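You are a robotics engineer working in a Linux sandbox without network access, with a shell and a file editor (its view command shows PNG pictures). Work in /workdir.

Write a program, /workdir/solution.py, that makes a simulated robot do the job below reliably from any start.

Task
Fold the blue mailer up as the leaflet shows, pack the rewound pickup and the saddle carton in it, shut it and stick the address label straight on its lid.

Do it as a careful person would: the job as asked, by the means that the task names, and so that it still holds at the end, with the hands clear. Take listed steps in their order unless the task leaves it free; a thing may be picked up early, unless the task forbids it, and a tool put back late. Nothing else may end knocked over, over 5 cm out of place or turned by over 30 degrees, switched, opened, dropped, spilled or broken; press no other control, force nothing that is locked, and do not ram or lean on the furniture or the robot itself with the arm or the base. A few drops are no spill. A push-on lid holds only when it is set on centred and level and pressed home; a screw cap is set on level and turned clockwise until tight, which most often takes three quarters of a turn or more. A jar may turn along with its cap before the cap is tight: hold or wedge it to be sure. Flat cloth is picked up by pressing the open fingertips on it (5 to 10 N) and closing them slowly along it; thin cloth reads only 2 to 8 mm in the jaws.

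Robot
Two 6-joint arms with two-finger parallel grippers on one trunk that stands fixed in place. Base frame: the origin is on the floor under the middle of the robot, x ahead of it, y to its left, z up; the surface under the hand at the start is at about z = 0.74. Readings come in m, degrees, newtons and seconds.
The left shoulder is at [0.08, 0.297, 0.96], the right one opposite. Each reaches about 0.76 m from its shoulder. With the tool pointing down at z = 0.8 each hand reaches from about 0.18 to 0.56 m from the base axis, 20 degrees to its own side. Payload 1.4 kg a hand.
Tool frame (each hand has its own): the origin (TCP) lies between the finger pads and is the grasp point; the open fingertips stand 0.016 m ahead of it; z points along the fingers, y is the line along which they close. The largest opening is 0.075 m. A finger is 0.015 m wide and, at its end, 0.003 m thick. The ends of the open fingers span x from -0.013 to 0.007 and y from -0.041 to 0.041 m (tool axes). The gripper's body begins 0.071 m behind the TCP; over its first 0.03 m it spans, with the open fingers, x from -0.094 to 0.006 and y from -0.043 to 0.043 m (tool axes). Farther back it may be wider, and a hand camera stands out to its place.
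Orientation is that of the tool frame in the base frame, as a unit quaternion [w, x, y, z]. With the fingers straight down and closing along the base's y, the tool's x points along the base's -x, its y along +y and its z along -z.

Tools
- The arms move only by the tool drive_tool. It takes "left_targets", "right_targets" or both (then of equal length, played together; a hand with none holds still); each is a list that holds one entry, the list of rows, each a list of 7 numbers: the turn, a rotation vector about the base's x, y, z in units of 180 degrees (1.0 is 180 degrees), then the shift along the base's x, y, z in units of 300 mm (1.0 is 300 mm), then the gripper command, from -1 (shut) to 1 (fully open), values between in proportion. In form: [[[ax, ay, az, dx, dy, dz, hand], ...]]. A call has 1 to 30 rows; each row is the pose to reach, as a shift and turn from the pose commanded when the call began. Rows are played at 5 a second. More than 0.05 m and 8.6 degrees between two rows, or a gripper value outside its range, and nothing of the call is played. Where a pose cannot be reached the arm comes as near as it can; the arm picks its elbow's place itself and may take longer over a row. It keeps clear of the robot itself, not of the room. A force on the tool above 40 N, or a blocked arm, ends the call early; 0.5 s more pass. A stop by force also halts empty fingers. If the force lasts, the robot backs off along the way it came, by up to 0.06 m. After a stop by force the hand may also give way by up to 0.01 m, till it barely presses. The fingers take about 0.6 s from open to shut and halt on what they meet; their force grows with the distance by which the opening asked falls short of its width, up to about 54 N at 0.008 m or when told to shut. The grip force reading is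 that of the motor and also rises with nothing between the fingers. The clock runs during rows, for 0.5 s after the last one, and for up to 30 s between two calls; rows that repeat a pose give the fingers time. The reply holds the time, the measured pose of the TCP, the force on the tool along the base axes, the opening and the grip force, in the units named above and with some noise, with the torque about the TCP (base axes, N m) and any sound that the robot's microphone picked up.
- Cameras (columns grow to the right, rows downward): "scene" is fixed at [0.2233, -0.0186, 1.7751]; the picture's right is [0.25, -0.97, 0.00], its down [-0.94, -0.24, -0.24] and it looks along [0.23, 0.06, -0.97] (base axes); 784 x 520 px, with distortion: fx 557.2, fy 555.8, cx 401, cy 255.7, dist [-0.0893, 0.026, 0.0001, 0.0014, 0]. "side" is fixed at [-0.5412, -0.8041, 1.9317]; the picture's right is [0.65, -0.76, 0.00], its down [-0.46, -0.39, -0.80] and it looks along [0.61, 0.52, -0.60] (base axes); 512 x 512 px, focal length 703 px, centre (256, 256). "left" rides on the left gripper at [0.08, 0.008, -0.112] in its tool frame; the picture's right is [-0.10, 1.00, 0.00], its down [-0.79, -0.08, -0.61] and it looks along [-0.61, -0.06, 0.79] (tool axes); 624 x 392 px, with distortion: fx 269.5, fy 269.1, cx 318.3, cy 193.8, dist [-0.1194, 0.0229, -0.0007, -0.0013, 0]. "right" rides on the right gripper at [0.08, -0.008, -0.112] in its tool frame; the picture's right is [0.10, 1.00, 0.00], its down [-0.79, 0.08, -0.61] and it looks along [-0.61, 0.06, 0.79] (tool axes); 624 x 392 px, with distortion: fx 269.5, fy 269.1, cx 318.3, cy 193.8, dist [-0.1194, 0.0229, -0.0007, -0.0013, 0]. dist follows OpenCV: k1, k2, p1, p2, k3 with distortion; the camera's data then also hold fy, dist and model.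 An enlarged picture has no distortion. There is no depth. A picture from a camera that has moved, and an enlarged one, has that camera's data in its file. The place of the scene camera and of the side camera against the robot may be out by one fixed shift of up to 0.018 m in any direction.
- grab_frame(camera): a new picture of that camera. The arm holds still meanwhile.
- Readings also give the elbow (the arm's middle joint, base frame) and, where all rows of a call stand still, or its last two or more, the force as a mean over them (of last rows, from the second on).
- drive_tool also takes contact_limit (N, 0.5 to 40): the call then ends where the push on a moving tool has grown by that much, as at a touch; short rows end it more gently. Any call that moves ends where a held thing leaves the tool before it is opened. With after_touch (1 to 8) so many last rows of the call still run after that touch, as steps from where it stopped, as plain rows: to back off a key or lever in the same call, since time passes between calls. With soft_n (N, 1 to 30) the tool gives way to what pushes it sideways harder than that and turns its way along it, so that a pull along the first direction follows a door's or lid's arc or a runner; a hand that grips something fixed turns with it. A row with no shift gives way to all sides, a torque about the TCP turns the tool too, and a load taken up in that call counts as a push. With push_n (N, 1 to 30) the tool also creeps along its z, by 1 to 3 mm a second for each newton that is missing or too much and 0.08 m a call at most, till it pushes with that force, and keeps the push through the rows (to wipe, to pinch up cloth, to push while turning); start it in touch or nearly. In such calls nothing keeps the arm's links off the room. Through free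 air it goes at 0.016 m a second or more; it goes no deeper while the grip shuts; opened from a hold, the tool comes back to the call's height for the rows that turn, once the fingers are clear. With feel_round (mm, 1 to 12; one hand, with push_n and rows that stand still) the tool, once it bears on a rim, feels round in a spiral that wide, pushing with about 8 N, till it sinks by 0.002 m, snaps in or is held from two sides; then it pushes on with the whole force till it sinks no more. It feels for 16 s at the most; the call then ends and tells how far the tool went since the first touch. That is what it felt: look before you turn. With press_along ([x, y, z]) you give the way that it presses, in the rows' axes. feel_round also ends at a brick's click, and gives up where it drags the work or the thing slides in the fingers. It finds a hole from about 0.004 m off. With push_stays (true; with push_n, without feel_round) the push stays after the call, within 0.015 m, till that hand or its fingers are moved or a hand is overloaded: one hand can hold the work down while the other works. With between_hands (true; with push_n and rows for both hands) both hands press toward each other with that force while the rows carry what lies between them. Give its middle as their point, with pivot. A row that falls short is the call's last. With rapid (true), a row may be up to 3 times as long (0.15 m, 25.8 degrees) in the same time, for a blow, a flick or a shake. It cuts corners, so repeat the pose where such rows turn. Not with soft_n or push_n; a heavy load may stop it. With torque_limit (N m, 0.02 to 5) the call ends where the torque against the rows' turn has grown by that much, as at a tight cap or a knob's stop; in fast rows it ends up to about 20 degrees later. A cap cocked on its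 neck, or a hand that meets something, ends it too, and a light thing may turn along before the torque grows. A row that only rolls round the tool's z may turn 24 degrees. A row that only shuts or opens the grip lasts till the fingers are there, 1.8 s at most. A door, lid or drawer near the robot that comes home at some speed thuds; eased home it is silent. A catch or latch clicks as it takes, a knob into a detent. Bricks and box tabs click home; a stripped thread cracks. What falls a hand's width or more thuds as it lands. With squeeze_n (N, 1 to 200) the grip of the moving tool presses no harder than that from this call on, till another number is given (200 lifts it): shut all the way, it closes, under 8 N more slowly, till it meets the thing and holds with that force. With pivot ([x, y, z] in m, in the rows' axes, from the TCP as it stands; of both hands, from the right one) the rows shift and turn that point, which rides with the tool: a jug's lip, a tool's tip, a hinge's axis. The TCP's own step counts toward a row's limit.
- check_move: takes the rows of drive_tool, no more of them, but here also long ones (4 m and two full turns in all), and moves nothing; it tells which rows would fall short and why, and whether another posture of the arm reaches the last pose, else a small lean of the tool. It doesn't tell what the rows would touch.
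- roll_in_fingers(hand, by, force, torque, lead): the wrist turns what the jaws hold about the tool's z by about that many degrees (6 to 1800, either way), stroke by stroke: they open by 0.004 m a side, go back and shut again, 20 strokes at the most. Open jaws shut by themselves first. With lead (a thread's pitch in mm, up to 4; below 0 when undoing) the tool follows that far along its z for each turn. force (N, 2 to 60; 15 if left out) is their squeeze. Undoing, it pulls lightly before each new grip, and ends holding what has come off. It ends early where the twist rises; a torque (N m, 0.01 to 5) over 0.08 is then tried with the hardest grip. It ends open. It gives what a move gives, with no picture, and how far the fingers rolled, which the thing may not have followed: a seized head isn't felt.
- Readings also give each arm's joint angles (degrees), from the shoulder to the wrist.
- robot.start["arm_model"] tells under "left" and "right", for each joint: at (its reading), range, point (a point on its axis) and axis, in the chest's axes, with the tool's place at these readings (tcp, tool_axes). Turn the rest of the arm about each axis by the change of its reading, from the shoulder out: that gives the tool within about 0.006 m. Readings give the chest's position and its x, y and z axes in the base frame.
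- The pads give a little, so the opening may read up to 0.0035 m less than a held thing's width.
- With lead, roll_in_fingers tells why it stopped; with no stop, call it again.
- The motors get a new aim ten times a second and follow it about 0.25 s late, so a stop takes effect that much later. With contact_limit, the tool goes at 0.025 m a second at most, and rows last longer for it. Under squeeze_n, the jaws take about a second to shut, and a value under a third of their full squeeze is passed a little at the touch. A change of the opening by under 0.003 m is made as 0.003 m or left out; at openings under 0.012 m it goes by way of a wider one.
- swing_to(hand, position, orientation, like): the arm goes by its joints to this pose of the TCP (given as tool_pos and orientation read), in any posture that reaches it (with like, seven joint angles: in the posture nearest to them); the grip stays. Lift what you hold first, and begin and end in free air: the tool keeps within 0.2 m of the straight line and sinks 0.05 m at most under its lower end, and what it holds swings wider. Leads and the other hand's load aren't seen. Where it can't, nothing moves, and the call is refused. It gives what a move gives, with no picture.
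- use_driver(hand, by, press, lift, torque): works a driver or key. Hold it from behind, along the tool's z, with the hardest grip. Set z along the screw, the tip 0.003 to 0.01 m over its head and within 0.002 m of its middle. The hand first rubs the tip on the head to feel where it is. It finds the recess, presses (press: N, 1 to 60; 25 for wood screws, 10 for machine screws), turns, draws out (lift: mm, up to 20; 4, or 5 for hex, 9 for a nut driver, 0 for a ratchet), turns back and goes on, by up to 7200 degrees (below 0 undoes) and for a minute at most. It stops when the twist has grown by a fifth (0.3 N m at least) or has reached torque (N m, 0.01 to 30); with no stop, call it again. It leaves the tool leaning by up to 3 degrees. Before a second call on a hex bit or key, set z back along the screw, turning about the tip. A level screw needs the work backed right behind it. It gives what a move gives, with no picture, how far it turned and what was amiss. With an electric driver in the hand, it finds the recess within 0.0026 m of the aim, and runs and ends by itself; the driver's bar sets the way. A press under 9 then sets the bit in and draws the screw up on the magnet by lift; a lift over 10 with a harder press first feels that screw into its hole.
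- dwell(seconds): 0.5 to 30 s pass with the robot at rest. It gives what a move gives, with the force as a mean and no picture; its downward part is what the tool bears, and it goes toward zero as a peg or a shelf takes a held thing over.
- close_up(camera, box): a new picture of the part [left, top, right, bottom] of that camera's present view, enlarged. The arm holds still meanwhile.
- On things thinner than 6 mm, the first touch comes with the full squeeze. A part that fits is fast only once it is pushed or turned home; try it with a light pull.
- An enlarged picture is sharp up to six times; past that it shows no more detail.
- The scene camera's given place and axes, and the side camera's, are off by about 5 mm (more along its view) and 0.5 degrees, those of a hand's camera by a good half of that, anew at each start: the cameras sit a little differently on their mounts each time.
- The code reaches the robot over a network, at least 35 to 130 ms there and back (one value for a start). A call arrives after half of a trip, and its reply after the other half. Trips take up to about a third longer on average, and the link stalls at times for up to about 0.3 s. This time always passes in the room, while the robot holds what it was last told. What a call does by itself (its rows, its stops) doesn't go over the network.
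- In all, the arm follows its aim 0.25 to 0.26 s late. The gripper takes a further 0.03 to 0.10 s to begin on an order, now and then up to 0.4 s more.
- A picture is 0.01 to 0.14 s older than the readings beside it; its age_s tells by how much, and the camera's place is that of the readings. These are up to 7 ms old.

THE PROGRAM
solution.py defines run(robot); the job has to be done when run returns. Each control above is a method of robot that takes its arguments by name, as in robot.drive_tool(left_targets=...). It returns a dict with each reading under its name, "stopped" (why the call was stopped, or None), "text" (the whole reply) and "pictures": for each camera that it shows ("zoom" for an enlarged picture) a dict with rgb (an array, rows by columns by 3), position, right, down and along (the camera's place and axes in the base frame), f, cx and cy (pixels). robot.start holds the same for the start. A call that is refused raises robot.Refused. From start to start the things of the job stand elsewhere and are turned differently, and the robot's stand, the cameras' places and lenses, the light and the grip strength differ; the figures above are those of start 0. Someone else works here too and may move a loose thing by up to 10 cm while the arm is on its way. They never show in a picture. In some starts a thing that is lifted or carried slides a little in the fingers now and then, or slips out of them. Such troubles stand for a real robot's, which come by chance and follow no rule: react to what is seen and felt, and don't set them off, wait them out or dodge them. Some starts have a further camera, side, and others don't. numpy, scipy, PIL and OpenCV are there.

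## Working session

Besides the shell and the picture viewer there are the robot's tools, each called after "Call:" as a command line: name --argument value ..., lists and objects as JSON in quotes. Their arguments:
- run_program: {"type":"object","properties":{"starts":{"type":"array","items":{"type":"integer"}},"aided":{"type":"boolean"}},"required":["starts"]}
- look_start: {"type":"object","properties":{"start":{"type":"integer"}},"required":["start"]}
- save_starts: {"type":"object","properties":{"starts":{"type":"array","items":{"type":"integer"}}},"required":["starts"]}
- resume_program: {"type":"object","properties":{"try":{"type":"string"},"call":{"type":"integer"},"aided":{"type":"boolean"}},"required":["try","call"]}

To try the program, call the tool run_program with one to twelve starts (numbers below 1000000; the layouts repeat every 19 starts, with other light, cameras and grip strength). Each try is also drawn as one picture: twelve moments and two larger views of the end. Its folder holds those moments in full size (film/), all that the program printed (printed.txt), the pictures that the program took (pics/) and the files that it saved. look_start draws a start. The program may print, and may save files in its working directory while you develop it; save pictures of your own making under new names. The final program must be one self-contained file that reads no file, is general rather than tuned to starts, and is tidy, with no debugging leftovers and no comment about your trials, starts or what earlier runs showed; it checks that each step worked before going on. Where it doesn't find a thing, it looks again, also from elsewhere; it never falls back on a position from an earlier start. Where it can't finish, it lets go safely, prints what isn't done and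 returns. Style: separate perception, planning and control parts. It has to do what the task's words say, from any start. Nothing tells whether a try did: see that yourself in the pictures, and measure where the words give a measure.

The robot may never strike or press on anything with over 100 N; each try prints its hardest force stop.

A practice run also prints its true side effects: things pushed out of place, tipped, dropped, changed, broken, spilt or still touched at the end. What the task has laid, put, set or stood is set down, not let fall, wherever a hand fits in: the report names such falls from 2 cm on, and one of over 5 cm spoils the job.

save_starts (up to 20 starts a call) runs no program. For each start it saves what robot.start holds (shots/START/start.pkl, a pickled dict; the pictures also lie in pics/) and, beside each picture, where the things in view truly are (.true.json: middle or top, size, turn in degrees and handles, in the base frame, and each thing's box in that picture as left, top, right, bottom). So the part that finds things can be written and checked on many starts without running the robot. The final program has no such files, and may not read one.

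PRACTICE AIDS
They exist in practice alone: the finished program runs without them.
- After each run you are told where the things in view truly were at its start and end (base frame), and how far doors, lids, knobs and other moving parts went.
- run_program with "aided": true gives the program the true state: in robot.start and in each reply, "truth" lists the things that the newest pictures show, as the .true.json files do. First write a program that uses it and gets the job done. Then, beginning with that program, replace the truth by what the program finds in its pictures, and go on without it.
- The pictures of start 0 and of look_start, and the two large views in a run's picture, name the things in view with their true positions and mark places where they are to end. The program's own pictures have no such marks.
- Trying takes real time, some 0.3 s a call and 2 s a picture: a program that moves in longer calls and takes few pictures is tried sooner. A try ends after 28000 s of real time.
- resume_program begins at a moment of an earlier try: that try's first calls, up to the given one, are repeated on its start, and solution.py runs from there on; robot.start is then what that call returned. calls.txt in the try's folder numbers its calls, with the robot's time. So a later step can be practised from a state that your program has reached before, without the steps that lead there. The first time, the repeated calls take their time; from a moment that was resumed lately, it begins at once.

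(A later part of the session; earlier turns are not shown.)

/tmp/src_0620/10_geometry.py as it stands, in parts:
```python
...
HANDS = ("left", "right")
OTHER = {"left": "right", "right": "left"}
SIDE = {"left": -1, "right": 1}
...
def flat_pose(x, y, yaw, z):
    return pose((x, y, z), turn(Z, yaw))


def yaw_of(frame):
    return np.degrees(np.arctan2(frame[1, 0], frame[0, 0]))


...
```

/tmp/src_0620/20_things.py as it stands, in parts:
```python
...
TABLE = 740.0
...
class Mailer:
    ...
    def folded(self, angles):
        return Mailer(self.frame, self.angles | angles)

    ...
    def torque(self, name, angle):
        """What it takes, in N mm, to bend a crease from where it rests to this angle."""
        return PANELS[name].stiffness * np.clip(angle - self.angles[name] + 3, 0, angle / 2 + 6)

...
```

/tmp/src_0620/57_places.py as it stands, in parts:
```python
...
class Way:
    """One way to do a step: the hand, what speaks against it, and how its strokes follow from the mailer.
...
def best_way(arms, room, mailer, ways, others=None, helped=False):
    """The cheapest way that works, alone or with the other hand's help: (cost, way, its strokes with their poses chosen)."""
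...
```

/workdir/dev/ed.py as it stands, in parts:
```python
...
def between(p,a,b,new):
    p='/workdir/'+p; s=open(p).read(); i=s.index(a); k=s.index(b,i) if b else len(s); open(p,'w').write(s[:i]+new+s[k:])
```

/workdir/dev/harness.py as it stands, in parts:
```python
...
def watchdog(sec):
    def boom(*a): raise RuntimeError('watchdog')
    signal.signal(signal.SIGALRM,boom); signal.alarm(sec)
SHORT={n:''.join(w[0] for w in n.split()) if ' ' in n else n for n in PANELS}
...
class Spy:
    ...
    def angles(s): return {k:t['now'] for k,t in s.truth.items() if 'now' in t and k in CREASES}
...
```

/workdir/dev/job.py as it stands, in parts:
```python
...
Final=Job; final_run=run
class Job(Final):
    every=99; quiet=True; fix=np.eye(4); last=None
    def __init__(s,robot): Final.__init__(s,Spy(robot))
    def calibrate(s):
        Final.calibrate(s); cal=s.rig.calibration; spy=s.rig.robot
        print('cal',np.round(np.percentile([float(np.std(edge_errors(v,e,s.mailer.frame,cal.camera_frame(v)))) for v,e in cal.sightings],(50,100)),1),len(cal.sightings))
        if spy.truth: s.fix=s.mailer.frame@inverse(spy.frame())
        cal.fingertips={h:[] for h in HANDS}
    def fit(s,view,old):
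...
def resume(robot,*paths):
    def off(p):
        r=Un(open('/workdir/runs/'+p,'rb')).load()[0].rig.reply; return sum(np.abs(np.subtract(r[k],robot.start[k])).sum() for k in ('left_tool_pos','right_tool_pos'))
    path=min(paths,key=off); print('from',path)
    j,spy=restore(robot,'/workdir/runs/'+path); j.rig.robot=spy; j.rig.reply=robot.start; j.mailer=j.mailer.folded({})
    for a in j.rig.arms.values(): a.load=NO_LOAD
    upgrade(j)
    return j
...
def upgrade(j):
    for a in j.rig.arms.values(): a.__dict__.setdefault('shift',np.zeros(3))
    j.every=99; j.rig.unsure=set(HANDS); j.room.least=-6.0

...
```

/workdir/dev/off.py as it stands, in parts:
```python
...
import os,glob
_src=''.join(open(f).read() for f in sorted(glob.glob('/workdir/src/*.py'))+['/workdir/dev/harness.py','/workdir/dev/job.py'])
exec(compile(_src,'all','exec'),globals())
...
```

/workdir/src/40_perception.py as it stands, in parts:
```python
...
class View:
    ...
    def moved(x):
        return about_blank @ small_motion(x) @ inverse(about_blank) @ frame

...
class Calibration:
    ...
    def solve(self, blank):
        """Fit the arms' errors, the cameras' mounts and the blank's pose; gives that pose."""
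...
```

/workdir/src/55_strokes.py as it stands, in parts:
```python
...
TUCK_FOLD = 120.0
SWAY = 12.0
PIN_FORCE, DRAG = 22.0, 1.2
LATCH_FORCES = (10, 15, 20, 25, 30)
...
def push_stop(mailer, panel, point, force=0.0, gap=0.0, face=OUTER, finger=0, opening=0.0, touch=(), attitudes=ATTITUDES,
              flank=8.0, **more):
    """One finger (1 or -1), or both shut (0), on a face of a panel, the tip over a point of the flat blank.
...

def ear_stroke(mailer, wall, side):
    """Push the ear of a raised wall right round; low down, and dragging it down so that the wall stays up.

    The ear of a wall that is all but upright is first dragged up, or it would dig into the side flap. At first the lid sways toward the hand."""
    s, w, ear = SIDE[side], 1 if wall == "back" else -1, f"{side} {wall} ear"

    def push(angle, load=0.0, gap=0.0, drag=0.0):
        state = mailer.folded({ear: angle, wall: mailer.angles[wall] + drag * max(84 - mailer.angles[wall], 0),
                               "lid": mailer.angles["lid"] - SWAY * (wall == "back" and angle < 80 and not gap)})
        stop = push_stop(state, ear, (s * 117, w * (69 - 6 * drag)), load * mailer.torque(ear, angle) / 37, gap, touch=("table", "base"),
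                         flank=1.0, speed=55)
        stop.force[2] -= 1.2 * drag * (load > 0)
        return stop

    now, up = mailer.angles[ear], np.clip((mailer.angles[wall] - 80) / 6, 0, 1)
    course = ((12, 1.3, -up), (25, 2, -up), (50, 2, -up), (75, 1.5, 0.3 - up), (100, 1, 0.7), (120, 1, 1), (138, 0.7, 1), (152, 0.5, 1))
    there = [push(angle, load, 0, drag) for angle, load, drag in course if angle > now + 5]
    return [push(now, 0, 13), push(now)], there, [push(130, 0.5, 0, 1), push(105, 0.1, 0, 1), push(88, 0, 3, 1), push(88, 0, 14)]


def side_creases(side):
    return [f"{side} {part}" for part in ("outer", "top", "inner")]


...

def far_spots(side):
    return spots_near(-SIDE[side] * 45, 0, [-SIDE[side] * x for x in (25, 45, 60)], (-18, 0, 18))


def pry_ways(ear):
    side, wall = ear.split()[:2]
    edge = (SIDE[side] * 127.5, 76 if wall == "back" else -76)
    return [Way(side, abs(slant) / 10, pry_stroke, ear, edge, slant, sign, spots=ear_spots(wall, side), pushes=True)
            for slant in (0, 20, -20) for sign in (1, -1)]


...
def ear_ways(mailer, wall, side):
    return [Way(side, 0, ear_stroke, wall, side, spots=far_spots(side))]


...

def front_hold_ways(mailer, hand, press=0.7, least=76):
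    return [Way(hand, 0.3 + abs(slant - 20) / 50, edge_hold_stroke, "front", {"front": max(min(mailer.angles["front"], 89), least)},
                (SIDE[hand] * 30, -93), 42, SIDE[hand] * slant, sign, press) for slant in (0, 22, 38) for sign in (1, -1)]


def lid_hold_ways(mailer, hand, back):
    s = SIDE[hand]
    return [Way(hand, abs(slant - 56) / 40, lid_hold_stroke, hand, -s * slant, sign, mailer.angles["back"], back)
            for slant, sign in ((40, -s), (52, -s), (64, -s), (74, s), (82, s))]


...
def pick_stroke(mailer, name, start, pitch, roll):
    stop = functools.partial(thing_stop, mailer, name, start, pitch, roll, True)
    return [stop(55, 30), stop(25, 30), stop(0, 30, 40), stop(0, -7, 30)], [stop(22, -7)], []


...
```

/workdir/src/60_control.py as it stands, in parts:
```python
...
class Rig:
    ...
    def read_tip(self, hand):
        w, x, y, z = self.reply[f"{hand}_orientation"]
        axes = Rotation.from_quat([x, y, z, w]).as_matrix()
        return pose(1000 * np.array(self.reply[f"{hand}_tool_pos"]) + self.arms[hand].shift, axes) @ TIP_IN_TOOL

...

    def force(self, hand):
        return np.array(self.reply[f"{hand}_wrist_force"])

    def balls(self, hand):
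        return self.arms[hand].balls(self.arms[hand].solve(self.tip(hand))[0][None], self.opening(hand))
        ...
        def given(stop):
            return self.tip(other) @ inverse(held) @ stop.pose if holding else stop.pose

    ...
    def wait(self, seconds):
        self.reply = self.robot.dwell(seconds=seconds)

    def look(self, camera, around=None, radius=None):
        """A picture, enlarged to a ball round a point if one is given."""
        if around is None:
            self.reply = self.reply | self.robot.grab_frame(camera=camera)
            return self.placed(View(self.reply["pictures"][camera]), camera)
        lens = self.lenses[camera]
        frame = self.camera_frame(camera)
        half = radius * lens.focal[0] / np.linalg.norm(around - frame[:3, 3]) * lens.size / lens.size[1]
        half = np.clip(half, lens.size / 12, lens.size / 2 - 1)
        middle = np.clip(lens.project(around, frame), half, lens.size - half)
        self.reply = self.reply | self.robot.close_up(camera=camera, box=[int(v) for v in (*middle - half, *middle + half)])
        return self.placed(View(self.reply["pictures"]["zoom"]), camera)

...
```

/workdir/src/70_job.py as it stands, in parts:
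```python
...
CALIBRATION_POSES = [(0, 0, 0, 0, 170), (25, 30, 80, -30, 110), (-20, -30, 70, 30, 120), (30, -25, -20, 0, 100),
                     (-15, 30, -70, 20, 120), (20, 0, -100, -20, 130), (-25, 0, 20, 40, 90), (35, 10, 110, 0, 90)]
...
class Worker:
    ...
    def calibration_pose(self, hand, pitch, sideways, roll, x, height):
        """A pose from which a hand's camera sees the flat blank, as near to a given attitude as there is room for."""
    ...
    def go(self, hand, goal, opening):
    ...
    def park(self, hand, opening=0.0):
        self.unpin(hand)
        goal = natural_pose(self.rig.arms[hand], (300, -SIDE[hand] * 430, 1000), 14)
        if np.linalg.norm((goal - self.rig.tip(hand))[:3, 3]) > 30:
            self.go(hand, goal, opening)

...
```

View /tmp/v.png

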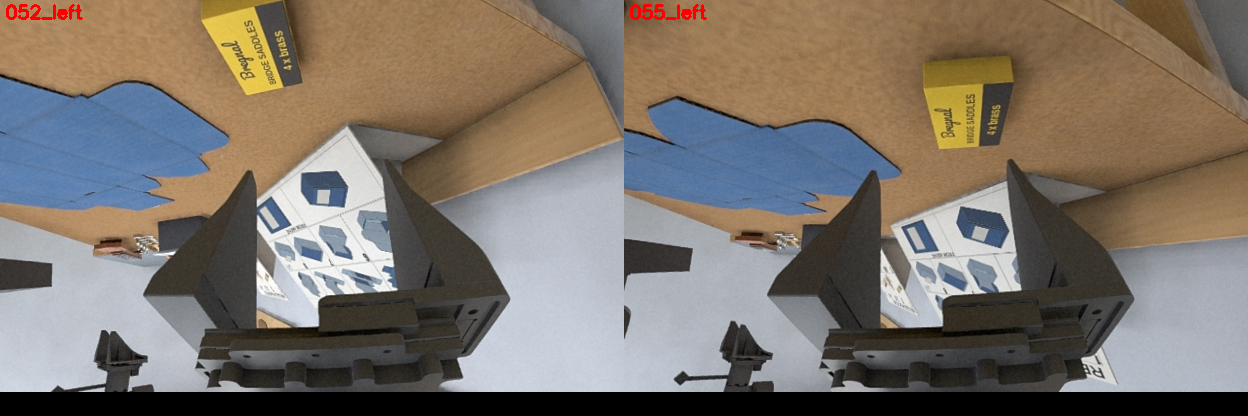

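```bash
cd /workdir; cat > dev/r.py <<'E'
def run(robot):
    watchdog(600); j=resume(robot,'107_start38/ck_get_ready.pkl'); rig=j.rig; a=rig.arms['left']; c=j.things['carton']
    def series(tag):
        out=[]
        for i in range(7):
            v=rig.look('left'); out.append((rig.reply['time'],rig.reply['pictures']['left']['age_s'],rig.tip('left')[:3,3],cv2.cvtColor(v.rgb,cv2.COLOR_RGB2GRAY)))
            if i>2: rig.wait(0.5)
        last=out[-1]; p=cv2.goodFeaturesToTrack(last[3][:170],80,0.01,8)
        print(tag,np.degrees(a.solve(rig.tip('left'))[0]).round())
        for t,age,tip,g in out[:-1]:
            q,ok,_=cv2.calcOpticalFlowPyrLK(last[3],g,p,None,winSize=(31,31),maxLevel=4)
            print(f' t{t-out[0][0]:.2f} age{age:.2f}',(tip-last[2]).round(1),np.median((q-p)[ok>0],0).round(1))
    above=pick_stroke(j.mailer,'carton',c,38,180)[0][0]
    j.go('left',above.pose,above.opening); series('stretched'); j.park('left')
    above=pick_stroke(j.mailer,'pickup',j.things['pickup'],0,0)[0][0]
    if a.solve(above.pose)[1]<2: above=pick_stroke(j.mailer,'pickup',j.things['pickup'],0,180)[0][0]
    j.go('left',above.pose,above.opening); series('pickup')
    for k in (1,7):
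        j.go('left',j.calibration_pose('left',*CALIBRATION_POSES[k]),75); series('cal')
E
dev/mk.sh dev/r.py; grep -n "def plan_route" -A62 src/50_planning.py
```

```text
07:03:27
128:def plan_route(arm, room, mailer, start, goal, others):
129-    """A way through free air between two (pose, opening) pairs, as stops; slow where it is narrow."""
130-    def state(tip, opening):
131-        return np.r_[arm.solve(tip)[0], opening]
132-
133-    def slack(states):
134-        return room.slack(arm.balls(states[:, :6], states[:, 6]), mailer, others=others)
135-
136-    def places(states):
137-        return arm.forward(states[:, :6])[:, :3, 3]
138-
139-    def needed(states):
140-        from_ends = np.linalg.norm(places(states)[:, None] - places(ends), axis=-1)
141-        return np.minimum((np.minimum(end_slack, 6) - 1.5 + 0.15 * from_ends).min(1), margin)
142-
143-    def leg(a, b):
144-        states = a + (b - a) * np.linspace(0, 1, int(np.linalg.norm((b - a) * weights) / 7) + 2)[:, None]
145-        room_left = slack(states)
146-        short = needed(states) - room_left
147-        return states, room_left, states[short.argmax()] if short.max() > 0 else None
148-
149-    def waypoints(count):
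150-        tips = []
151-        for tip, _ in (start, goal):
152-            ways = (-tip[:3, 2], Z, unit(Z - tip[:3, 2]), unit(Z + arm.mirror * Y), unit(Z - X), unit(0.2 * Z + arm.mirror * Y))
153-            tips += [pose(away * way) @ tip for away in (20, 50, 100, 170) for way in ways]
154-            for away in np.geomspace(12, 220, count):
155-                tips.append(pose(away * unit(random.normal(0, 1, 3) + 0.6 * Z)) @ tip @ small_motion([0, 0, 0, *random.normal(0, away / 14, 3)]))
156-        spots = random.uniform((250, 60, 880), (480, 400, 1060), (60, 3)) * (1, arm.mirror, 1)
157-        openings = [start[1]] * (len(tips) // 2) + [goal[1]] * (len(tips) // 2 + len(spots))
158-        q, joint_slack = arm.solve(np.array(tips + [natural_pose(arm, spot, *random.normal(0, (20, 20, 50))) for spot in spots]))
159-        states = np.c_[q, openings]
160-        return np.concatenate([ends, states[(joint_slack > 6) & (slack(states) > needed(states))]])
161-
162-    def search(nodes, power):
163-        """Try the shortest way through some nodes; drop its blocked legs, shun others that pass near them, and try again."""
164-        squares, legs = (((nodes[:, None] - nodes) * weights) ** 2).sum(-1) + 1e-6, {}
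165-        lengths = squares ** (power / 2) + 25
166-        for _ in range(150 * power):
167-            before, way = dijkstra(lengths, indices=1, return_predecessors=True)[1], [0]
168-            if before[0] < 0:
169-                break
170-            while way[-1] != 1:
171-                way.append(before[way[-1]])
172-            pairs = list(zip(way, way[1:]))
173-            legs |= {pair: leg(*nodes[list(pair)]) for pair in pairs if pair not in legs}
174-            blocked = [pair for pair in pairs if legs[pair][2] is not None]
175-            if not blocked:
176-                return nodes[way], [legs[pair][:2] for pair in pairs]
177-            for pair in blocked:
178-                off = (((nodes - legs[pair][2]) * weights) ** 2).sum(1)
179-                toward = off[:, None] - off + squares
180-                share = np.clip(toward / squares / 2, 0, 1)
181-                lengths *= 1 + 0.6 * (off[:, None] + share * (share * squares - toward) < 30 ** 2)
182-                lengths[pair] = lengths[pair[::-1]] = 0
183-        return None
184-
185-    weights = np.array([380, 380, 330, 240, 190, 110, 0.6])
186-    ends = np.array([state(*start), state(*goal)])
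187-    end_slack, random = slack(ends), np.random.default_rng(0)
188-    for count, power, margin in ((0, 1, 6), (60, 2, 6), (0, 1, 2), (80, 2, 2), (250, 2, -1)):
189-        found = search(waypoints(count), power)
190-        if found:
```

Call:
resume_program --try "107_start38" --call 40 --aided true

```text
start 38: the program ran to its end; ended at 104 s after 50 calls; force stops 0; side effects: none; picture: runs/108_start38/film.png
truly, at the start (base frame, m): blue mailer middle [0.357, 0.103, 0.741], turned -51.0 degrees; rewound pickup middle [0.392, 0.374, 0.748], turned -167.0 degrees; blue mailer inside top [0.36, 0.105, 0.743], turned -51.0 degrees; saddle carton middle [0.595, 0.366, 0.748], turned 119.0 degrees; address label middle [0.498, -0.269, 0.815], turned -68.0 degrees; blue mailer front wall middle [0.295, 0.052, 0.741], turned to 0.0 degrees (shut 90.0, open 0.0); blue mailer right front ear middle [0.36, -0.027, 0.741], turned to -0.0 degrees (shut 90.0, open 0.0); blue mailer left back ear middle [0.354, 0.232, 0.741], turned to 0.0 degrees (shut 90.0, open 0.0); blue mailer left inner wall middle [0.246, 0.24, 0.741], turned to -0.0 degrees (shut 90.0, open 0.0); blue mailer right outer wall middle [0.428, 0.015, 0.741], turned to -0.0 degrees (shut 90.0, open 0.0); blue mailer left wall top middle [0.266, 0.215, 0.741], turned to -0.0 degrees (shut 90.0, open 0.0); blue mailer left front ear middle [0.231, 0.132, 0.741], turned to -0.0 degrees (shut 90.0, open 0.0); blue mailer left lid wing middle [0.423, 0.276, 0.741], turned to 0.0 degrees (shut 90.0, open 0.0); blue mailer left outer wall middle [0.286, 0.19, 0.741], turned to -0.0 degrees (shut 90.0, open 0.0); blue mailer right wall top middle [0.448, -0.01, 0.741],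 turned to -0.0 degrees (shut 90.0, open 0.0); blue mailer right inner wall middle [0.468, -0.034, 0.741], turned to -0.0 degrees (shut 90.0, open 0.0)
truly, at the end (base frame, m): blue mailer middle [0.357, 0.103, 0.741], turned -51.0 degrees; rewound pickup middle [0.392, 0.374, 0.748], turned -167.0 degrees; blue mailer inside top [0.36, 0.105, 0.743], turned -51.0 degrees; saddle carton middle [0.595, 0.366, 0.748], turned 119.0 degrees; address label middle [0.498, -0.269, 0.815], turned -68.0 degrees; blue mailer back wall middle [0.42, 0.153, 0.741], turned to -0.0 degrees (shut 90.0, open 0.0); blue mailer left back ear middle [0.354, 0.232, 0.741], turned to 0.0 degrees (shut 90.0, open 0.0); blue mailer left outer wall middle [0.286, 0.19, 0.741], turned to -0.0 degrees (shut 90.0, open 0.0); blue mailer front wall middle [0.295, 0.052, 0.741], turned to 0.0 degrees (shut 90.0, open 0.0); blue mailer right back ear middle [0.483, 0.073, 0.741], turned to 0.0 degrees (shut 90.0, open 0.0); blue mailer right outer wall middle [0.428, 0.015, 0.741], turned to -0.0 degrees (shut 90.0, open 0.0); blue mailer lid middle [0.481, 0.203, 0.741], turned to -0.0 degrees (shut 90.0, open 0.0); blue mailer left wall top middle [0.266, 0.215, 0.741], turned to -0.0 degrees (shut 90.0, open 0.0); blue mailer left front ear middle [0.231, 0.132, 0.741], turned to -0.0 degrees (shut 90.0, open 0.0); blue mailer left lid wing middle [0.423, 0.276, 0.741], turned to 0.0 degrees (shut 90.0, open 0.0); blue mailer right front ear middle [0.36, -0.027, 0.741], turned to -0.0 degrees (shut 90.0, open 0.0)
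truly, parts that move: blue mailer front wall turns from 90 (shut) to 0 (open) degrees: 0 at the start, 0 to 0 on the way, 0 at the end; blue mailer right front ear turns from 90 (shut) to 0 (open) degrees: -0 at the start, -0 to -0 on the way, -0 at the end; blue mailer left back ear turns from 90 (shut) to 0 (open) degrees: 0 at the start, 0 to 0 on the way, 0 at the end; blue mailer left inner wall turns from 90 (shut) to 0 (open) degrees: -0 at the start, -0 to -0 on the way, -0 at the end; blue mailer right outer wall turns from 90 (shut) to 0 (open) degrees: -0 at the start, -0 to -0 on the way, -0 at the end; blue mailer left wall top turns from 90 (shut) to 0 (open) degrees: -0 at the start, -0 to -0 on the way, -0 at the end; blue mailer left front ear turns from 90 (shut) to 0 (open) degrees: -0 at the start, -0 to -0 on the way, -0 at the end; blue mailer left lid wing turns from 90 (shut) to 0 (open) degrees: 0 at the start, 0 to 0 on the way, 0 at the end
from 107_start38/ck_get_ready.pkl
stretched [-14.  72.  32.  66.  53. -72.]
 t0.00 age0.02 [-0.9 -0.3  1.2] [-25.8 -23. ]
 t0.00 age0.04 [-0.9 -0.3  1.2] [-14.8 -18.4]
 t0.00 age0.02 [-0.9 -0.3  1.2] [-23.  -21.7]
 t0.00 age0.03 [-0.9 -0.3  1.2] [-13.7 -19.4]
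 t1.40 age0.04 [1.8 0.4 2.2] [-5.7 -4.3]
 t2.50 age0.04 [-0.  -0.   0.1] [-0.1  0. ]
pickup [-11.  37.  93.  50.  90.   2.]
 t0.00 age0.04 [-0.1  0.   0. ] [-0.1  0.2]
 t0.00 age0.01 [-0.1  0.   0. ] [-0.2  0.2]
 t0.00 age0.02 [-0.1  0.   0. ] [-0.2  0.2]
 t0.00 age0.02 [-0.1  0.   0. ] [0.  0.2]
 t1.30 age0.01 [-0.1  0.   0. ] [-0.2  0.2]
 t2.40 age0.04 [0. 0. 0.] [-0.1  0.1]
cal [ 15.   9. 127.  25.  56. -92.]
 t0.00 age0.04 [0.1 0.  0.1] [-0.1  0.2]
 t0.00 age0.04 [0.1 0.  0.1] [-0.1  0.2]
 t0.00 age0.04 [0.1 0.  0.1] [-0.1  0.2]
 t0.00 age0.04 [0.1 0.  0.1] [-0.   0.2]
 t1.30 age0.04 [0.1 0.  0.1] [-0.1  0.1]
 t2.50 age0.03 [-0.   0.   0.1] [-0.1 -0. ]
cal [  29.    8.  144.   -7.   80. -109.]
 t0.00 age0.02 [0.2 0.  0.1] [-0.2  0.2]
 t0.00 age0.03 [0.2 0.  0.1] [-0.2  0.2]
 t0.00 age0.03 [0.2 0.  0.1] [-0.2  0.2]
 t0.00 age0.02 [0.2 0.  0.1] [-0.2  0.2]
 t1.30 age0.04 [ 0.1  0.  -0. ] [-0.1  0.1]
 t2.50 age0.03 [0. 0. 0.] [-0.   0.1]
```

```bash
cd /workdir; python3 - <<'E'
import sys; sys.path.insert(0,'dev'); from ed import *
C='src/60_control.py'
sub(C,'''        """A picture, enlarged to a ball round a point if one is given."""
''','''        """A picture, enlarged to a ball round a point if one is given. An arm that is nearly straight takes a while to stop swinging."""
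        if camera in HANDS and self.arms[camera].solve(self.read_tip(camera))[0][2] < np.radians(45):
            self.wait(3)
''')
sub(C,'''    def force(self, hand):
        return np.array(self.reply[f"{hand}_wrist_force"])

''','')
sub('dev/job.py',"class Job(Final):","Rig.force=lambda s,hand: np.array(s.reply[f'{hand}_wrist_force'])\nclass Job(Final):")
E
cat src/45_tracking.py; sed -n 60,158p src/20_things.py
```

```text
# ======================================================================================
# Perception: the mailer as it is being folded
# ======================================================================================

NAMES = list(PANELS)
MOST_AT_REST = {name: 106 if name.endswith(("ear", "inner", "wing", "tuck")) else 92 for name in PANELS}
MARK_PANEL, MARK_POINT, MARK_OUTWARD, MARK_CUT = (np.array(column) for column in zip(
    *((NAMES.index(name), *rest) for name, *rest in outline_marks(4))))
MARK_FLUTED = MARK_CUT & (np.abs(MARK_OUTWARD[:, 1]) > 0.5)


def carries(crease, name):
    """Whether a panel moves when a crease is bent."""
    return name is not None and (name == crease or carries(crease, PANELS[name].parent))


MARK_MOVED_BY = np.array([[carries(crease, name) for crease in NAMES] for name in NAMES])[MARK_PANEL]


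def card_depths(mailer, eye, rays, names=PANELS):
    """How far each ray from an eye goes before it meets the card."""
    depths = np.full(len(rays), np.inf)
    for name in names:
        frame = mailer.panel_frames()[name]
        start, ways = (eye - frame[:3, 3]) @ frame[:3, :3], rays @ frame[:3, :3]
        far = (CARD / 2 - start[2]) / (ways[:, 2] + 1e-9)
        inside = ((start[:2] + far[:, None] * ways[:, :2]) @ PANELS[name].normals.T < PANELS[name].limits).all(1)
        depths = np.where(inside & (far > 0), np.minimum(depths, far), depths)
    return depths


class Edges:
    """The mailer's edges that a camera should see, and the evidence for each to either side of it in the picture."""

    def __init__(self, view, mailer, spheres, reach, chosen=True):
        eye, marks = view.frame[:3, 3], np.flatnonzero(chosen & np.ones(len(MARK_CUT), bool))
        frames = np.array(list(mailer.panel_frames().values()))[MARK_PANEL[marks]]
        middle = (frames[:, :3, :3] @ MARK_POINT[marks, :, None])[..., 0] + frames[:, :3, 3]
        outward, up = (frames[:, :3, :3] @ MARK_OUTWARD[marks, :, None])[..., 0], frames[:, :3, 2]
        facing = np.sign(((eye - middle) * up).sum(1))[:, None] * up
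        rim = (unit(eye - middle) * outward).sum(1)
        points = middle + facing * np.where(MARK_CUT[marks] & ~MARK_FLUTED[marks] & (rim > 0), -CARD / 2, CARD / 2)[:, None]
        pixels, normals = edge_normals(view, points, outward - 0.02 * facing, np.cross(outward, up))
        depths, rays = np.linalg.norm(points - eye, axis=1), unit(points - eye)
        seen = view.shows(points, 4) & (rays @ view.frame[:3, 2] > 0.45) & (card_depths(mailer, eye, rays) > depths - 6)
        seen &= (np.abs((rays * up).sum(1)) > 0.06) & ~hidden_by(spheres, eye, rays, depths)
        bare = np.isinf(card_depths(mailer, eye, view.rays(pixels + 3 * normals)))
        stark = bare | (MARK_FLUTED[marks] & (rim * CARD * view.focal[0] / depths > 2))
        neighbours = np.array([mailer.angles[name] for name in NAMES])[MARK_PANEL[marks]]
        on_own_crease = (MARK_OUTWARD[marks] * np.array([PANELS[name].outward for name in NAMES])[MARK_PANEL[marks]]).sum(1) < -0.9
        seen &= stark | MARK_CUT[marks] | (on_own_crease & (neighbours > 20))
        self.marks, self.points, self.pixels, self.normals, self.stark = (a[seen] for a in (marks, points, pixels, normals, stark))
        self.offsets = np.arange(-int(reach), int(reach) + 0.1, 0.5)
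        self.evidence = np.zeros((len(self.marks), len(self.offsets)))
        if len(self.marks):
            places = self.pixels[:, None] + self.normals[:, None] * np.arange(-int(reach) - 1.5, int(reach) + 1.6, 0.5)[:, None]
            blue, shade = sample(view.blue, places), np.log(sample(view.smooth, places)[..., 2])
            (inside, outside), step = (blue[:, :-6], blue[:, 6:]), np.abs(shade[:, :-6] - shade[:, 6:])
            self.evidence = np.nan_to_num((inside > 0.12) * np.where(
                self.stark[:, None], np.clip((inside - outside) / 0.4 - 0.15, 0, 1.5) * (outside < 0.25),
                np.clip(step / 0.25 - 0.2, 0, 0.6) * (outside > 0.12))) ** 2

    def matches(self, width):
        """For each edge point, the likeliest offset of its picture within a width, and the trust in that."""
        weights = self.evidence * np.exp(-0.5 * (self.offsets / width) ** 2)
        total = weights.sum(1)
        return weights @ self.offsets / (total + 1e-9), total / (total + 0.7)

    def support(self, width):
        """How much speaks for these edges, less what their absence speaks against them."""
        return (self.matches(width)[1] - np.where(self.stark, 0.35, 0.1)).sum()


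class Silhouette:
    """Rays through a picture near the mailer, each with what it tells: card (above 0) or none (below 0)."""

    def __init__(self, view, mailer, spheres):
        self.eye, middle = view.frame[:3, 3], mailer.point(0, 40, 30)
        distance = np.linalg.norm(middle - self.eye)
        step = max(int(4 * view.focal[0] / distance), 2)
        rows, columns = np.mgrid[step // 2:view.size[1]:step, step // 2:view.size[0]:step].reshape(2, -1)
        rays, blue = view.rays(np.c_[columns, rows]), view.blue[rows, columns]
        signs = np.where(blue > 0.2, 1.0, np.where(blue < -0.1, -1.0, 0.0))
        keep = np.flatnonzero((signs != 0) & (np.linalg.norm(np.cross(rays, middle - self.eye), axis=1) < 260))
        keep = keep[(signs[keep] > 0) | ~hidden_by(spheres, self.eye, rays[keep], distance + 60)]
        self.rays, self.signs = rays[keep], 0.1 * signs[keep]

    def covered(self, mailer, names=PANELS):
        return np.isfinite(card_depths(mailer, self.eye, self.rays, names))

    def support(self, mailer):
        return self.signs @ self.covered(mailer)


def track_mailer(view, mailer, spheres, doubts, shift):
    """Fit the mailer's pose, as this camera has it, and its creases to a picture.

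    The doubts tell by how many degrees each crease may be off, the shift by how far the whole may be."""
    spread = np.r_[shift, shift, 1.3, 0.6, 0.6, shift / 3, [doubts[name] for name in NAMES]]
    distance = np.linalg.norm(mailer.point(0, 0, 20) - view.frame[:3, 3])
    guess, x = mailer, np.zeros(len(spread))
    for width in np.geomspace(max(1.2 * shift * view.focal[0] / distance, 3), 1.5, 14):
        edges = Edges(view, mailer, spheres, 2.5 * width + 1)
        offsets, trust = edges.matches(width)
        slopes = np.stack([((view.project(edges.points + way) - edges.pixels) * edges.normals).sum(1) for way in np.eye(3)], 1)
        frames = [guess.frame] * 3 + list(mailer.panel_frames().values())
        hinges = [(np.zeros(3), way) for way in np.eye(3)] + [(panel.hinge, panel.axis) for panel in PANELS.values()]
        turns = np.stack([(np.cross(frame[:3, :3] @ axis, edges.points - apply(frame, hinge)) * slopes).sum(1)
                          for frame, (hinge, axis) in zip(frames, hinges)], 1)
        turns[:, 3:] *= MARK_MOVED_BY[edges.marks]
        jacobian = np.c_[slopes @ guess.frame[:3, :3], np.radians(turns)]
        weighted = jacobian.T * trust / (2 + width) ** 2
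        information = weighted @ jacobian + np.diag(spread ** -2.0)
        x += np.linalg.solve(information, weighted @ offsets - x / spread ** 2)
        mailer = Mailer(guess.frame @ small_motion(x), {name: guess.angles[name] + more for name, more in zip(NAMES, x[6:])})
    return Sight(mailer, Edges(view, mailer, spheres, 5), np.sqrt(np.diag(np.linalg.inv(information))), x / spread)


class Sight:
    """The mailer as fitted to a picture, with how well it fits and how sure each crease's angle is."""

    def __init__(self, mailer, edges, errors, surprise):
        self.mailer, self.doubts = mailer, dict(zip(NAMES, errors[6:]))
        self.score = edges.support(1.5) - np.minimum(surprise ** 2, 9).sum() / 2
        matched = edges.matches(1.5)[1][edges.stark] > 0.3
        self.good = matched.sum() > 30 and matched.mean() > 0.65

    def levelled(self, about):
        """The mailer laid level again, turned about a point, with its creases within what is possible."""
        frame = self.mailer.frame
        axes = turn(Z, yaw_of(frame))
        angles = {name: np.clip(angle, 0, MOST_AT_REST[name]) for name, angle in self.mailer.angles.items()}
        return Mailer(pose(about - axes @ apply(inverse(frame), about), axes), angles)


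def scan_crease(view, silhouette, mailer, spheres, name):
    """The angle of one crease that a picture supports best, wherever the crease is believed to be."""
    moved = [panel for panel in PANELS if carries(name, panel)]
    rest, marks = silhouette.covered(mailer, set(PANELS) - set(moved)), MARK_MOVED_BY[:, NAMES.index(name)]

    def support(angle):
        state = mailer.folded({name: angle})
        return (Edges(view, state, spheres, 7, marks).support(2.5) + silhouette.signs @ (rest | silhouette.covered(state, moved))
                - abs(angle - mailer.angles[name]) / 20)

    return max(range(0, MOST_AT_REST[name] + 1, 4), key=support)


def see_mailer(view, mailer, spheres, doubts):
    """The best fit from several first guesses; creases that are much in doubt are searched all round."""
    def score(sight):
        return sight.score + silhouette.support(sight.mailer)

    silhouette = Silhouette(view, mailer, spheres)
    guesses = [mailer] + [mailer.folded({"lid": lid}) for lid in (40, 75, 90) if doubts["lid"] > 9 and mailer.angles["lid"] > 20]
    sight = max((track_mailer(view, guess, spheres, doubts, shift) for guess in guesses for shift in (4, 10)), key=score)
    if not sight.good:
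        sight = max(sight, *(track_mailer(view, guess.moved(guess.frame @ flat_pose(*step, 0)), spheres, doubts, 12)
                             for guess in guesses[:2] for step in itertools.product((-22, 0, 22), (-22, 0, 22), (-7, 7))), key=score)
    for name in [name for name in CREASES if doubts[name] > 9]:
        angle = scan_crease(view, silhouette, sight.mailer, spheres, name)
        if abs(angle - sight.mailer.angles[name]) > 8:
            other = track_mailer(view, sight.mailer.folded({name: angle}), spheres, doubts, 4)
            sight = other if score(other) > score(sight) + 3 else sight
    return sight


    return panels


PANELS = cut_panels()
CREASES = [name for name in PANELS if name != "base"]
EARS = {wall: [f"{side} {wall} ear" for side in SIDE] for wall in ("front", "back")}


class Mailer:
    """The mailer's place on the table and the angle of each crease; the base's angle tips it back over its rear edge."""

    def __init__(self, frame, angles=None):
        self.frame = frame
        self.angles = dict.fromkeys(PANELS, 0.0) | (angles or {})
        self.frames = None

    def folded(self, angles):
        return Mailer(self.frame, self.angles | angles)

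    def moved(self, frame):
        return Mailer(frame, self.angles)

    def panel_frames(self):
        """For each panel, the pose that takes its points from the flat blank to the room."""
        if self.frames is None:
            self.frames = {}
            for name, panel in PANELS.items():
                axes = turn(panel.axis, self.angles[name])
                self.frames[name] = self.frames.get(panel.parent, self.frame) @ pose(panel.hinge - axes @ panel.hinge, axes)
        return self.frames

    def point(self, x, y, z=0.0):
        return apply(self.frame, (x, y, z))

    def top(self):
        frames = self.panel_frames()
        return max((panel.outline @ frames[name][2, :2]).max() + frames[name][2, 3] for name, panel in PANELS.items()) + CARD

    def rise(self, name):
        """How high above the table the underside of a panel's free edge is."""
        panel = PANELS[name]
        edge = panel.outline[np.argmax(panel.outline @ panel.outward[:2])]
        return apply(self.panel_frames()[name], (*edge, 0))[2] - self.frame[2, 3]

    def direction(self, x, y, z=0.0):
        return self.frame[:3, :3] @ (x, y, z)

    def torque(self, name, angle):
        """What it takes, in N mm, to bend a crease from where it rests to this angle."""
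        return PANELS[name].stiffness * np.clip(angle - self.angles[name] + 3, 0, angle / 2 + 6)

    def sprung_back(self, angles, held=False):
        """The mailer after creases were bent to these angles and let go: they keep about half."""
        share = 0.58 if held else 0.52
        return self.folded({name: max(self.angles[name], share * angle - 3) for name, angle in angles.items()})

    def distances(self, points, names=PANELS, within=np.inf):
        """How far each point is from the nearest of these panels; exact up to the given distance."""
        frames = self.panel_frames()
        nearest = np.full(len(points), np.inf, points.dtype)
        for name in names:
            panel, frame = PANELS[name], frames[name].astype(points.dtype)
            above = np.abs(points @ frame[:3, 2] - frame[:3, 3] @ frame[:3, 2] - CARD / 2) - CARD / 2
            near = np.flatnonzero(above < within)
            flat = frame[:3, :2].T @ (points[near] - frame[:3, 3]).T
            beside = (panel.normals.astype(points.dtype) @ flat - panel.limits.astype(points.dtype)[:, None]).max(0)
            nearest[near] = np.minimum(nearest[near], np.hypot(np.maximum(beside, 0), np.maximum(above[near], 0)))
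        return nearest


class Block:
    """A box-shaped thing or obstacle; the frame's origin is its middle."""

    def __init__(self, frame, size):
        self.frame, self.size = frame, np.array(size, float)
        self.top = frame[2, 3] + np.abs(frame[2, :3]) @ self.size / 2

    def distances(self, points):
        frame = self.frame.astype(points.dtype)
        beyond = np.abs(frame[:3, :3].T @ (points - frame[:3, 3]).T) - self.size.astype(points.dtype)[:, None] / 2
        return np.sqrt((np.maximum(beyond, 0) ** 2).sum(0)) + np.minimum(beyond.max(0), 0)


def obstacle(name, frame):
    """The block that a thing fills, from its pose on the table."""
    if name == "leaflet":
        return Block(frame @ pose(axes=turn(X, LEAFLET_SLOPE)) @ pose((0, 151, -60)), (440, 302, 120))
    if name == "feeder":
        return Block(frame @ pose((0, -12, 37.5)), (120, 142, 75))
    return Block(frame @ pose((0, 0, SIZES[name][2] / 2)), SIZES[name])


def spheres_in(name, frame):
    """Spheres (x, y, z, radius) that roughly fill a thing that is to be packed."""
    length, width, height = SIZES[name]
    middles = itertools.product(np.linspace(8 - length / 2, length / 2 - 8, 7), np.linspace(8 - width / 2, width / 2 - 8, 3), [height / 2])
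    return np.c_[apply(frame, list(middles)), np.full(21, 12.0)]
```

```bash
cd /workdir; cp -r src /tmp/src_0705; python3 - <<'E'
import sys; sys.path.insert(0,'dev'); from ed import *
S='src/55_strokes.py'
between(S,'def ear_stroke(','def side_creases','''def ear_stroke(mailer, wall, side):
    """Push the ear of a raised wall right round while the other hand holds that wall."""
    ear, point = f"{side} {wall} ear", (SIDE[side] * 115, 74 if wall == "back" else -74)

    def push(angle, load=0.0, gap=0.0):
        return push_stop(mailer.folded({ear: angle}), ear, point, load * mailer.torque(ear, angle) / 35, gap, touch=("table", "base"), flank=2.0, speed=55)

    now = mailer.angles[ear]
    there = [push(angle, load) for angle, load in ((22, 1.5), (48, 1.5), (74, 1), (98, 1), (120, 1), (138, 1), (152, 1)) if angle > now + 5]
    return [push(now, 0, 13), push(now)], there, [push(130, 0.5), push(105, 0.1), push(88, 0, 3), push(88, 0, 14)]


''')
sub(S,"SWAY = 12.0\n","")
between(S,'def far_spots','def pry_ways','')
sub(S,'''    return [Way(side, 0, ear_stroke, wall, side, spots=far_spots(side))]
''','''    """The wall is held a little short of upright, or its ear would dig into the side flap."""
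    holds = front_hold_ways(mailer, OTHER[side], 12, 82) if wall == "front" else lid_hold_ways(mailer, OTHER[side], 82)
    return [Way(side, 0, ear_stroke, wall, side, holds=holds, pushes=True)]
''')
sub(S,'''def front_hold_ways(mailer, hand, press=0.7, least=76):
    return [Way(hand, 0.3 + abs(slant - 20) / 50, edge_hold_stroke, "front", {"front": max(min(mailer.angles["front"], 89), least)},''',
'''def front_hold_ways(mailer, hand, press=0.7, angle=None):
    return [Way(hand, 0.3 + abs(slant - 20) / 50, edge_hold_stroke, "front", {"front": angle or np.clip(mailer.angles["front"], 76, 89)},''')
E
grep -n "far_spots\|SWAY" src/*.py; cat > /tmp/t.py <<'E'
import sys; sys.path.insert(0,'/workdir/dev'); from off import *
for n in (38,39,41,45,47,48,50,51,53,56):
    j=job(f'106_start{n}/ck_raise_walls.pkl'); upgrade(j); m=j.mailer; P=lambda f:'-' if f is None else f'({f[0,3]:.0f},{f[1,3]:.0f},{yaw_of(f):.0f})'
    t=time.time(); o=[]
    for wall in ('back','front'):
        for side in HANDS:
            o.append(f'{side[0]}{wall[0]} {best_way(j.rig.arms,j.room,m,ear_ways(m,wall,side),helped=True)[0]:.1f}')
    print(n,P(m.frame),{SHORT[k]:round(a) for k,a in m.angles.items() if a>4},*o,f'{time.time()-t:.0f}s',flush=True)
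m=j.mailer; j.room.blocks={k:b for k,b in j.room.blocks.items() if k in ('leaflet','feeder')}
for x,y,yaw in ((340,0,-90),(380,0,-90),(400,0,-90),(420,0,-90),(440,0,-90),(400,60,-90),(400,60,-70),(400,60,-110),(400,0,-110),(400,0,-70)):
    m=m.moved(flat_pose(x,y,yaw,TABLE))
    print(x,y,yaw,*[f'{side[0]}{wall[0]} {best_way(j.rig.arms,j.room,m,ear_ways(m,wall,side))[0]:.1f}/{best_way(j.rig.arms,j.room,m,ear_ways(m,wall,side),helped=True)[0]:.1f}' for wall in ('back','front') for side in HANDS],flush=True)
E
python3 /tmp/t.py
```

```text
38 (449,83,-89) {'front': 85, 'back': 78, 'lbe': 5} lb 7.3 rb 5.9 lf 1.3 rf 1.4 5s
39 (353,-80,-101) {'front': 87, 'back': 79, 'lbe': 6} lb 4.0 rb inf lf 1.5 rf 2.3 4s
41 (368,-81,-102) {'front': 85, 'back': 81} lb 5.9 rb 4.0 lf 1.4 rf 2.5 5s
45 (368,24,-101) {'front': 85, 'back': 81, 'lbe': 6} lb inf rb 4.5 lf 1.4 rf 2.1 4s
47 (350,53,-99) {'front': 86, 'back': 79, 'lbe': 8, 'rbe': 8} lb 4.9 rb 6.0 lf 1.4 rf 2.6 5s
48 (368,-63,-100) {'front': 86, 'back': 80, 'lbe': 7} lb 4.1 rb 5.6 lf 1.5 rf 2.2 5s
50 (371,-1,-101) {'front': 85, 'back': 79, 'lbe': 6} lb inf rb 9.0 lf 1.4 rf 2.3 4s
51 (363,-31,-84) {'front': 85, 'back': 80, 'lbe': 10, 'rbe': 7} lb 5.1 rb 5.6 lf 1.8 rf 1.4 5s
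53 (403,84,-90) {'front': 83, 'back': 79, 'lbe': 5} lb inf rb 5.1 lf 1.4 rf 1.5 5s
56 (369,20,-100) {'front': 85, 'back': 78, 'lbe': 4} lb inf rb 10.0 lf 1.4 rf 2.1 4s
340 0 -90 lb 1.2/6.9 rb inf/inf lf 1.4/1.9 rf 1.4/2.0
380 0 -90 lb 1.1/6.5 rb 7.2/10.6 lf 1.2/1.8 rf 1.6/2.1
400 0 -90 lb 1.1/6.3 rb 6.7/10.0 lf 1.0/1.5 rf 1.4/1.8
420 0 -90 lb 1.2/6.3 rb 6.6/9.8 lf 1.0/1.4 rf 1.5/1.9
440 0 -90 lb 1.3/6.3 rb 5.6/8.8 lf 1.0/1.3 rf 1.6/1.9
400 60 -90 lb 1.1/inf rb 1.3/4.4 lf 1.0/1.4 rf 1.0/1.5
400 60 -70 lb 1.5/inf rb 2.1/6.3 lf 1.9/2.5 rf 1.1/1.5
400 60 -110 lb 1.4/inf rb 1.6/inf lf 1.0/1.3 rf 1.7/2.1
400 0 -110 lb 1.3/inf rb inf/inf lf 1.0/1.3 rf 2.1/2.4
400 0 -70 lb 1.3/inf rb 2.1/5.5 lf 2.0/2.4 rf 1.5/1.9
```

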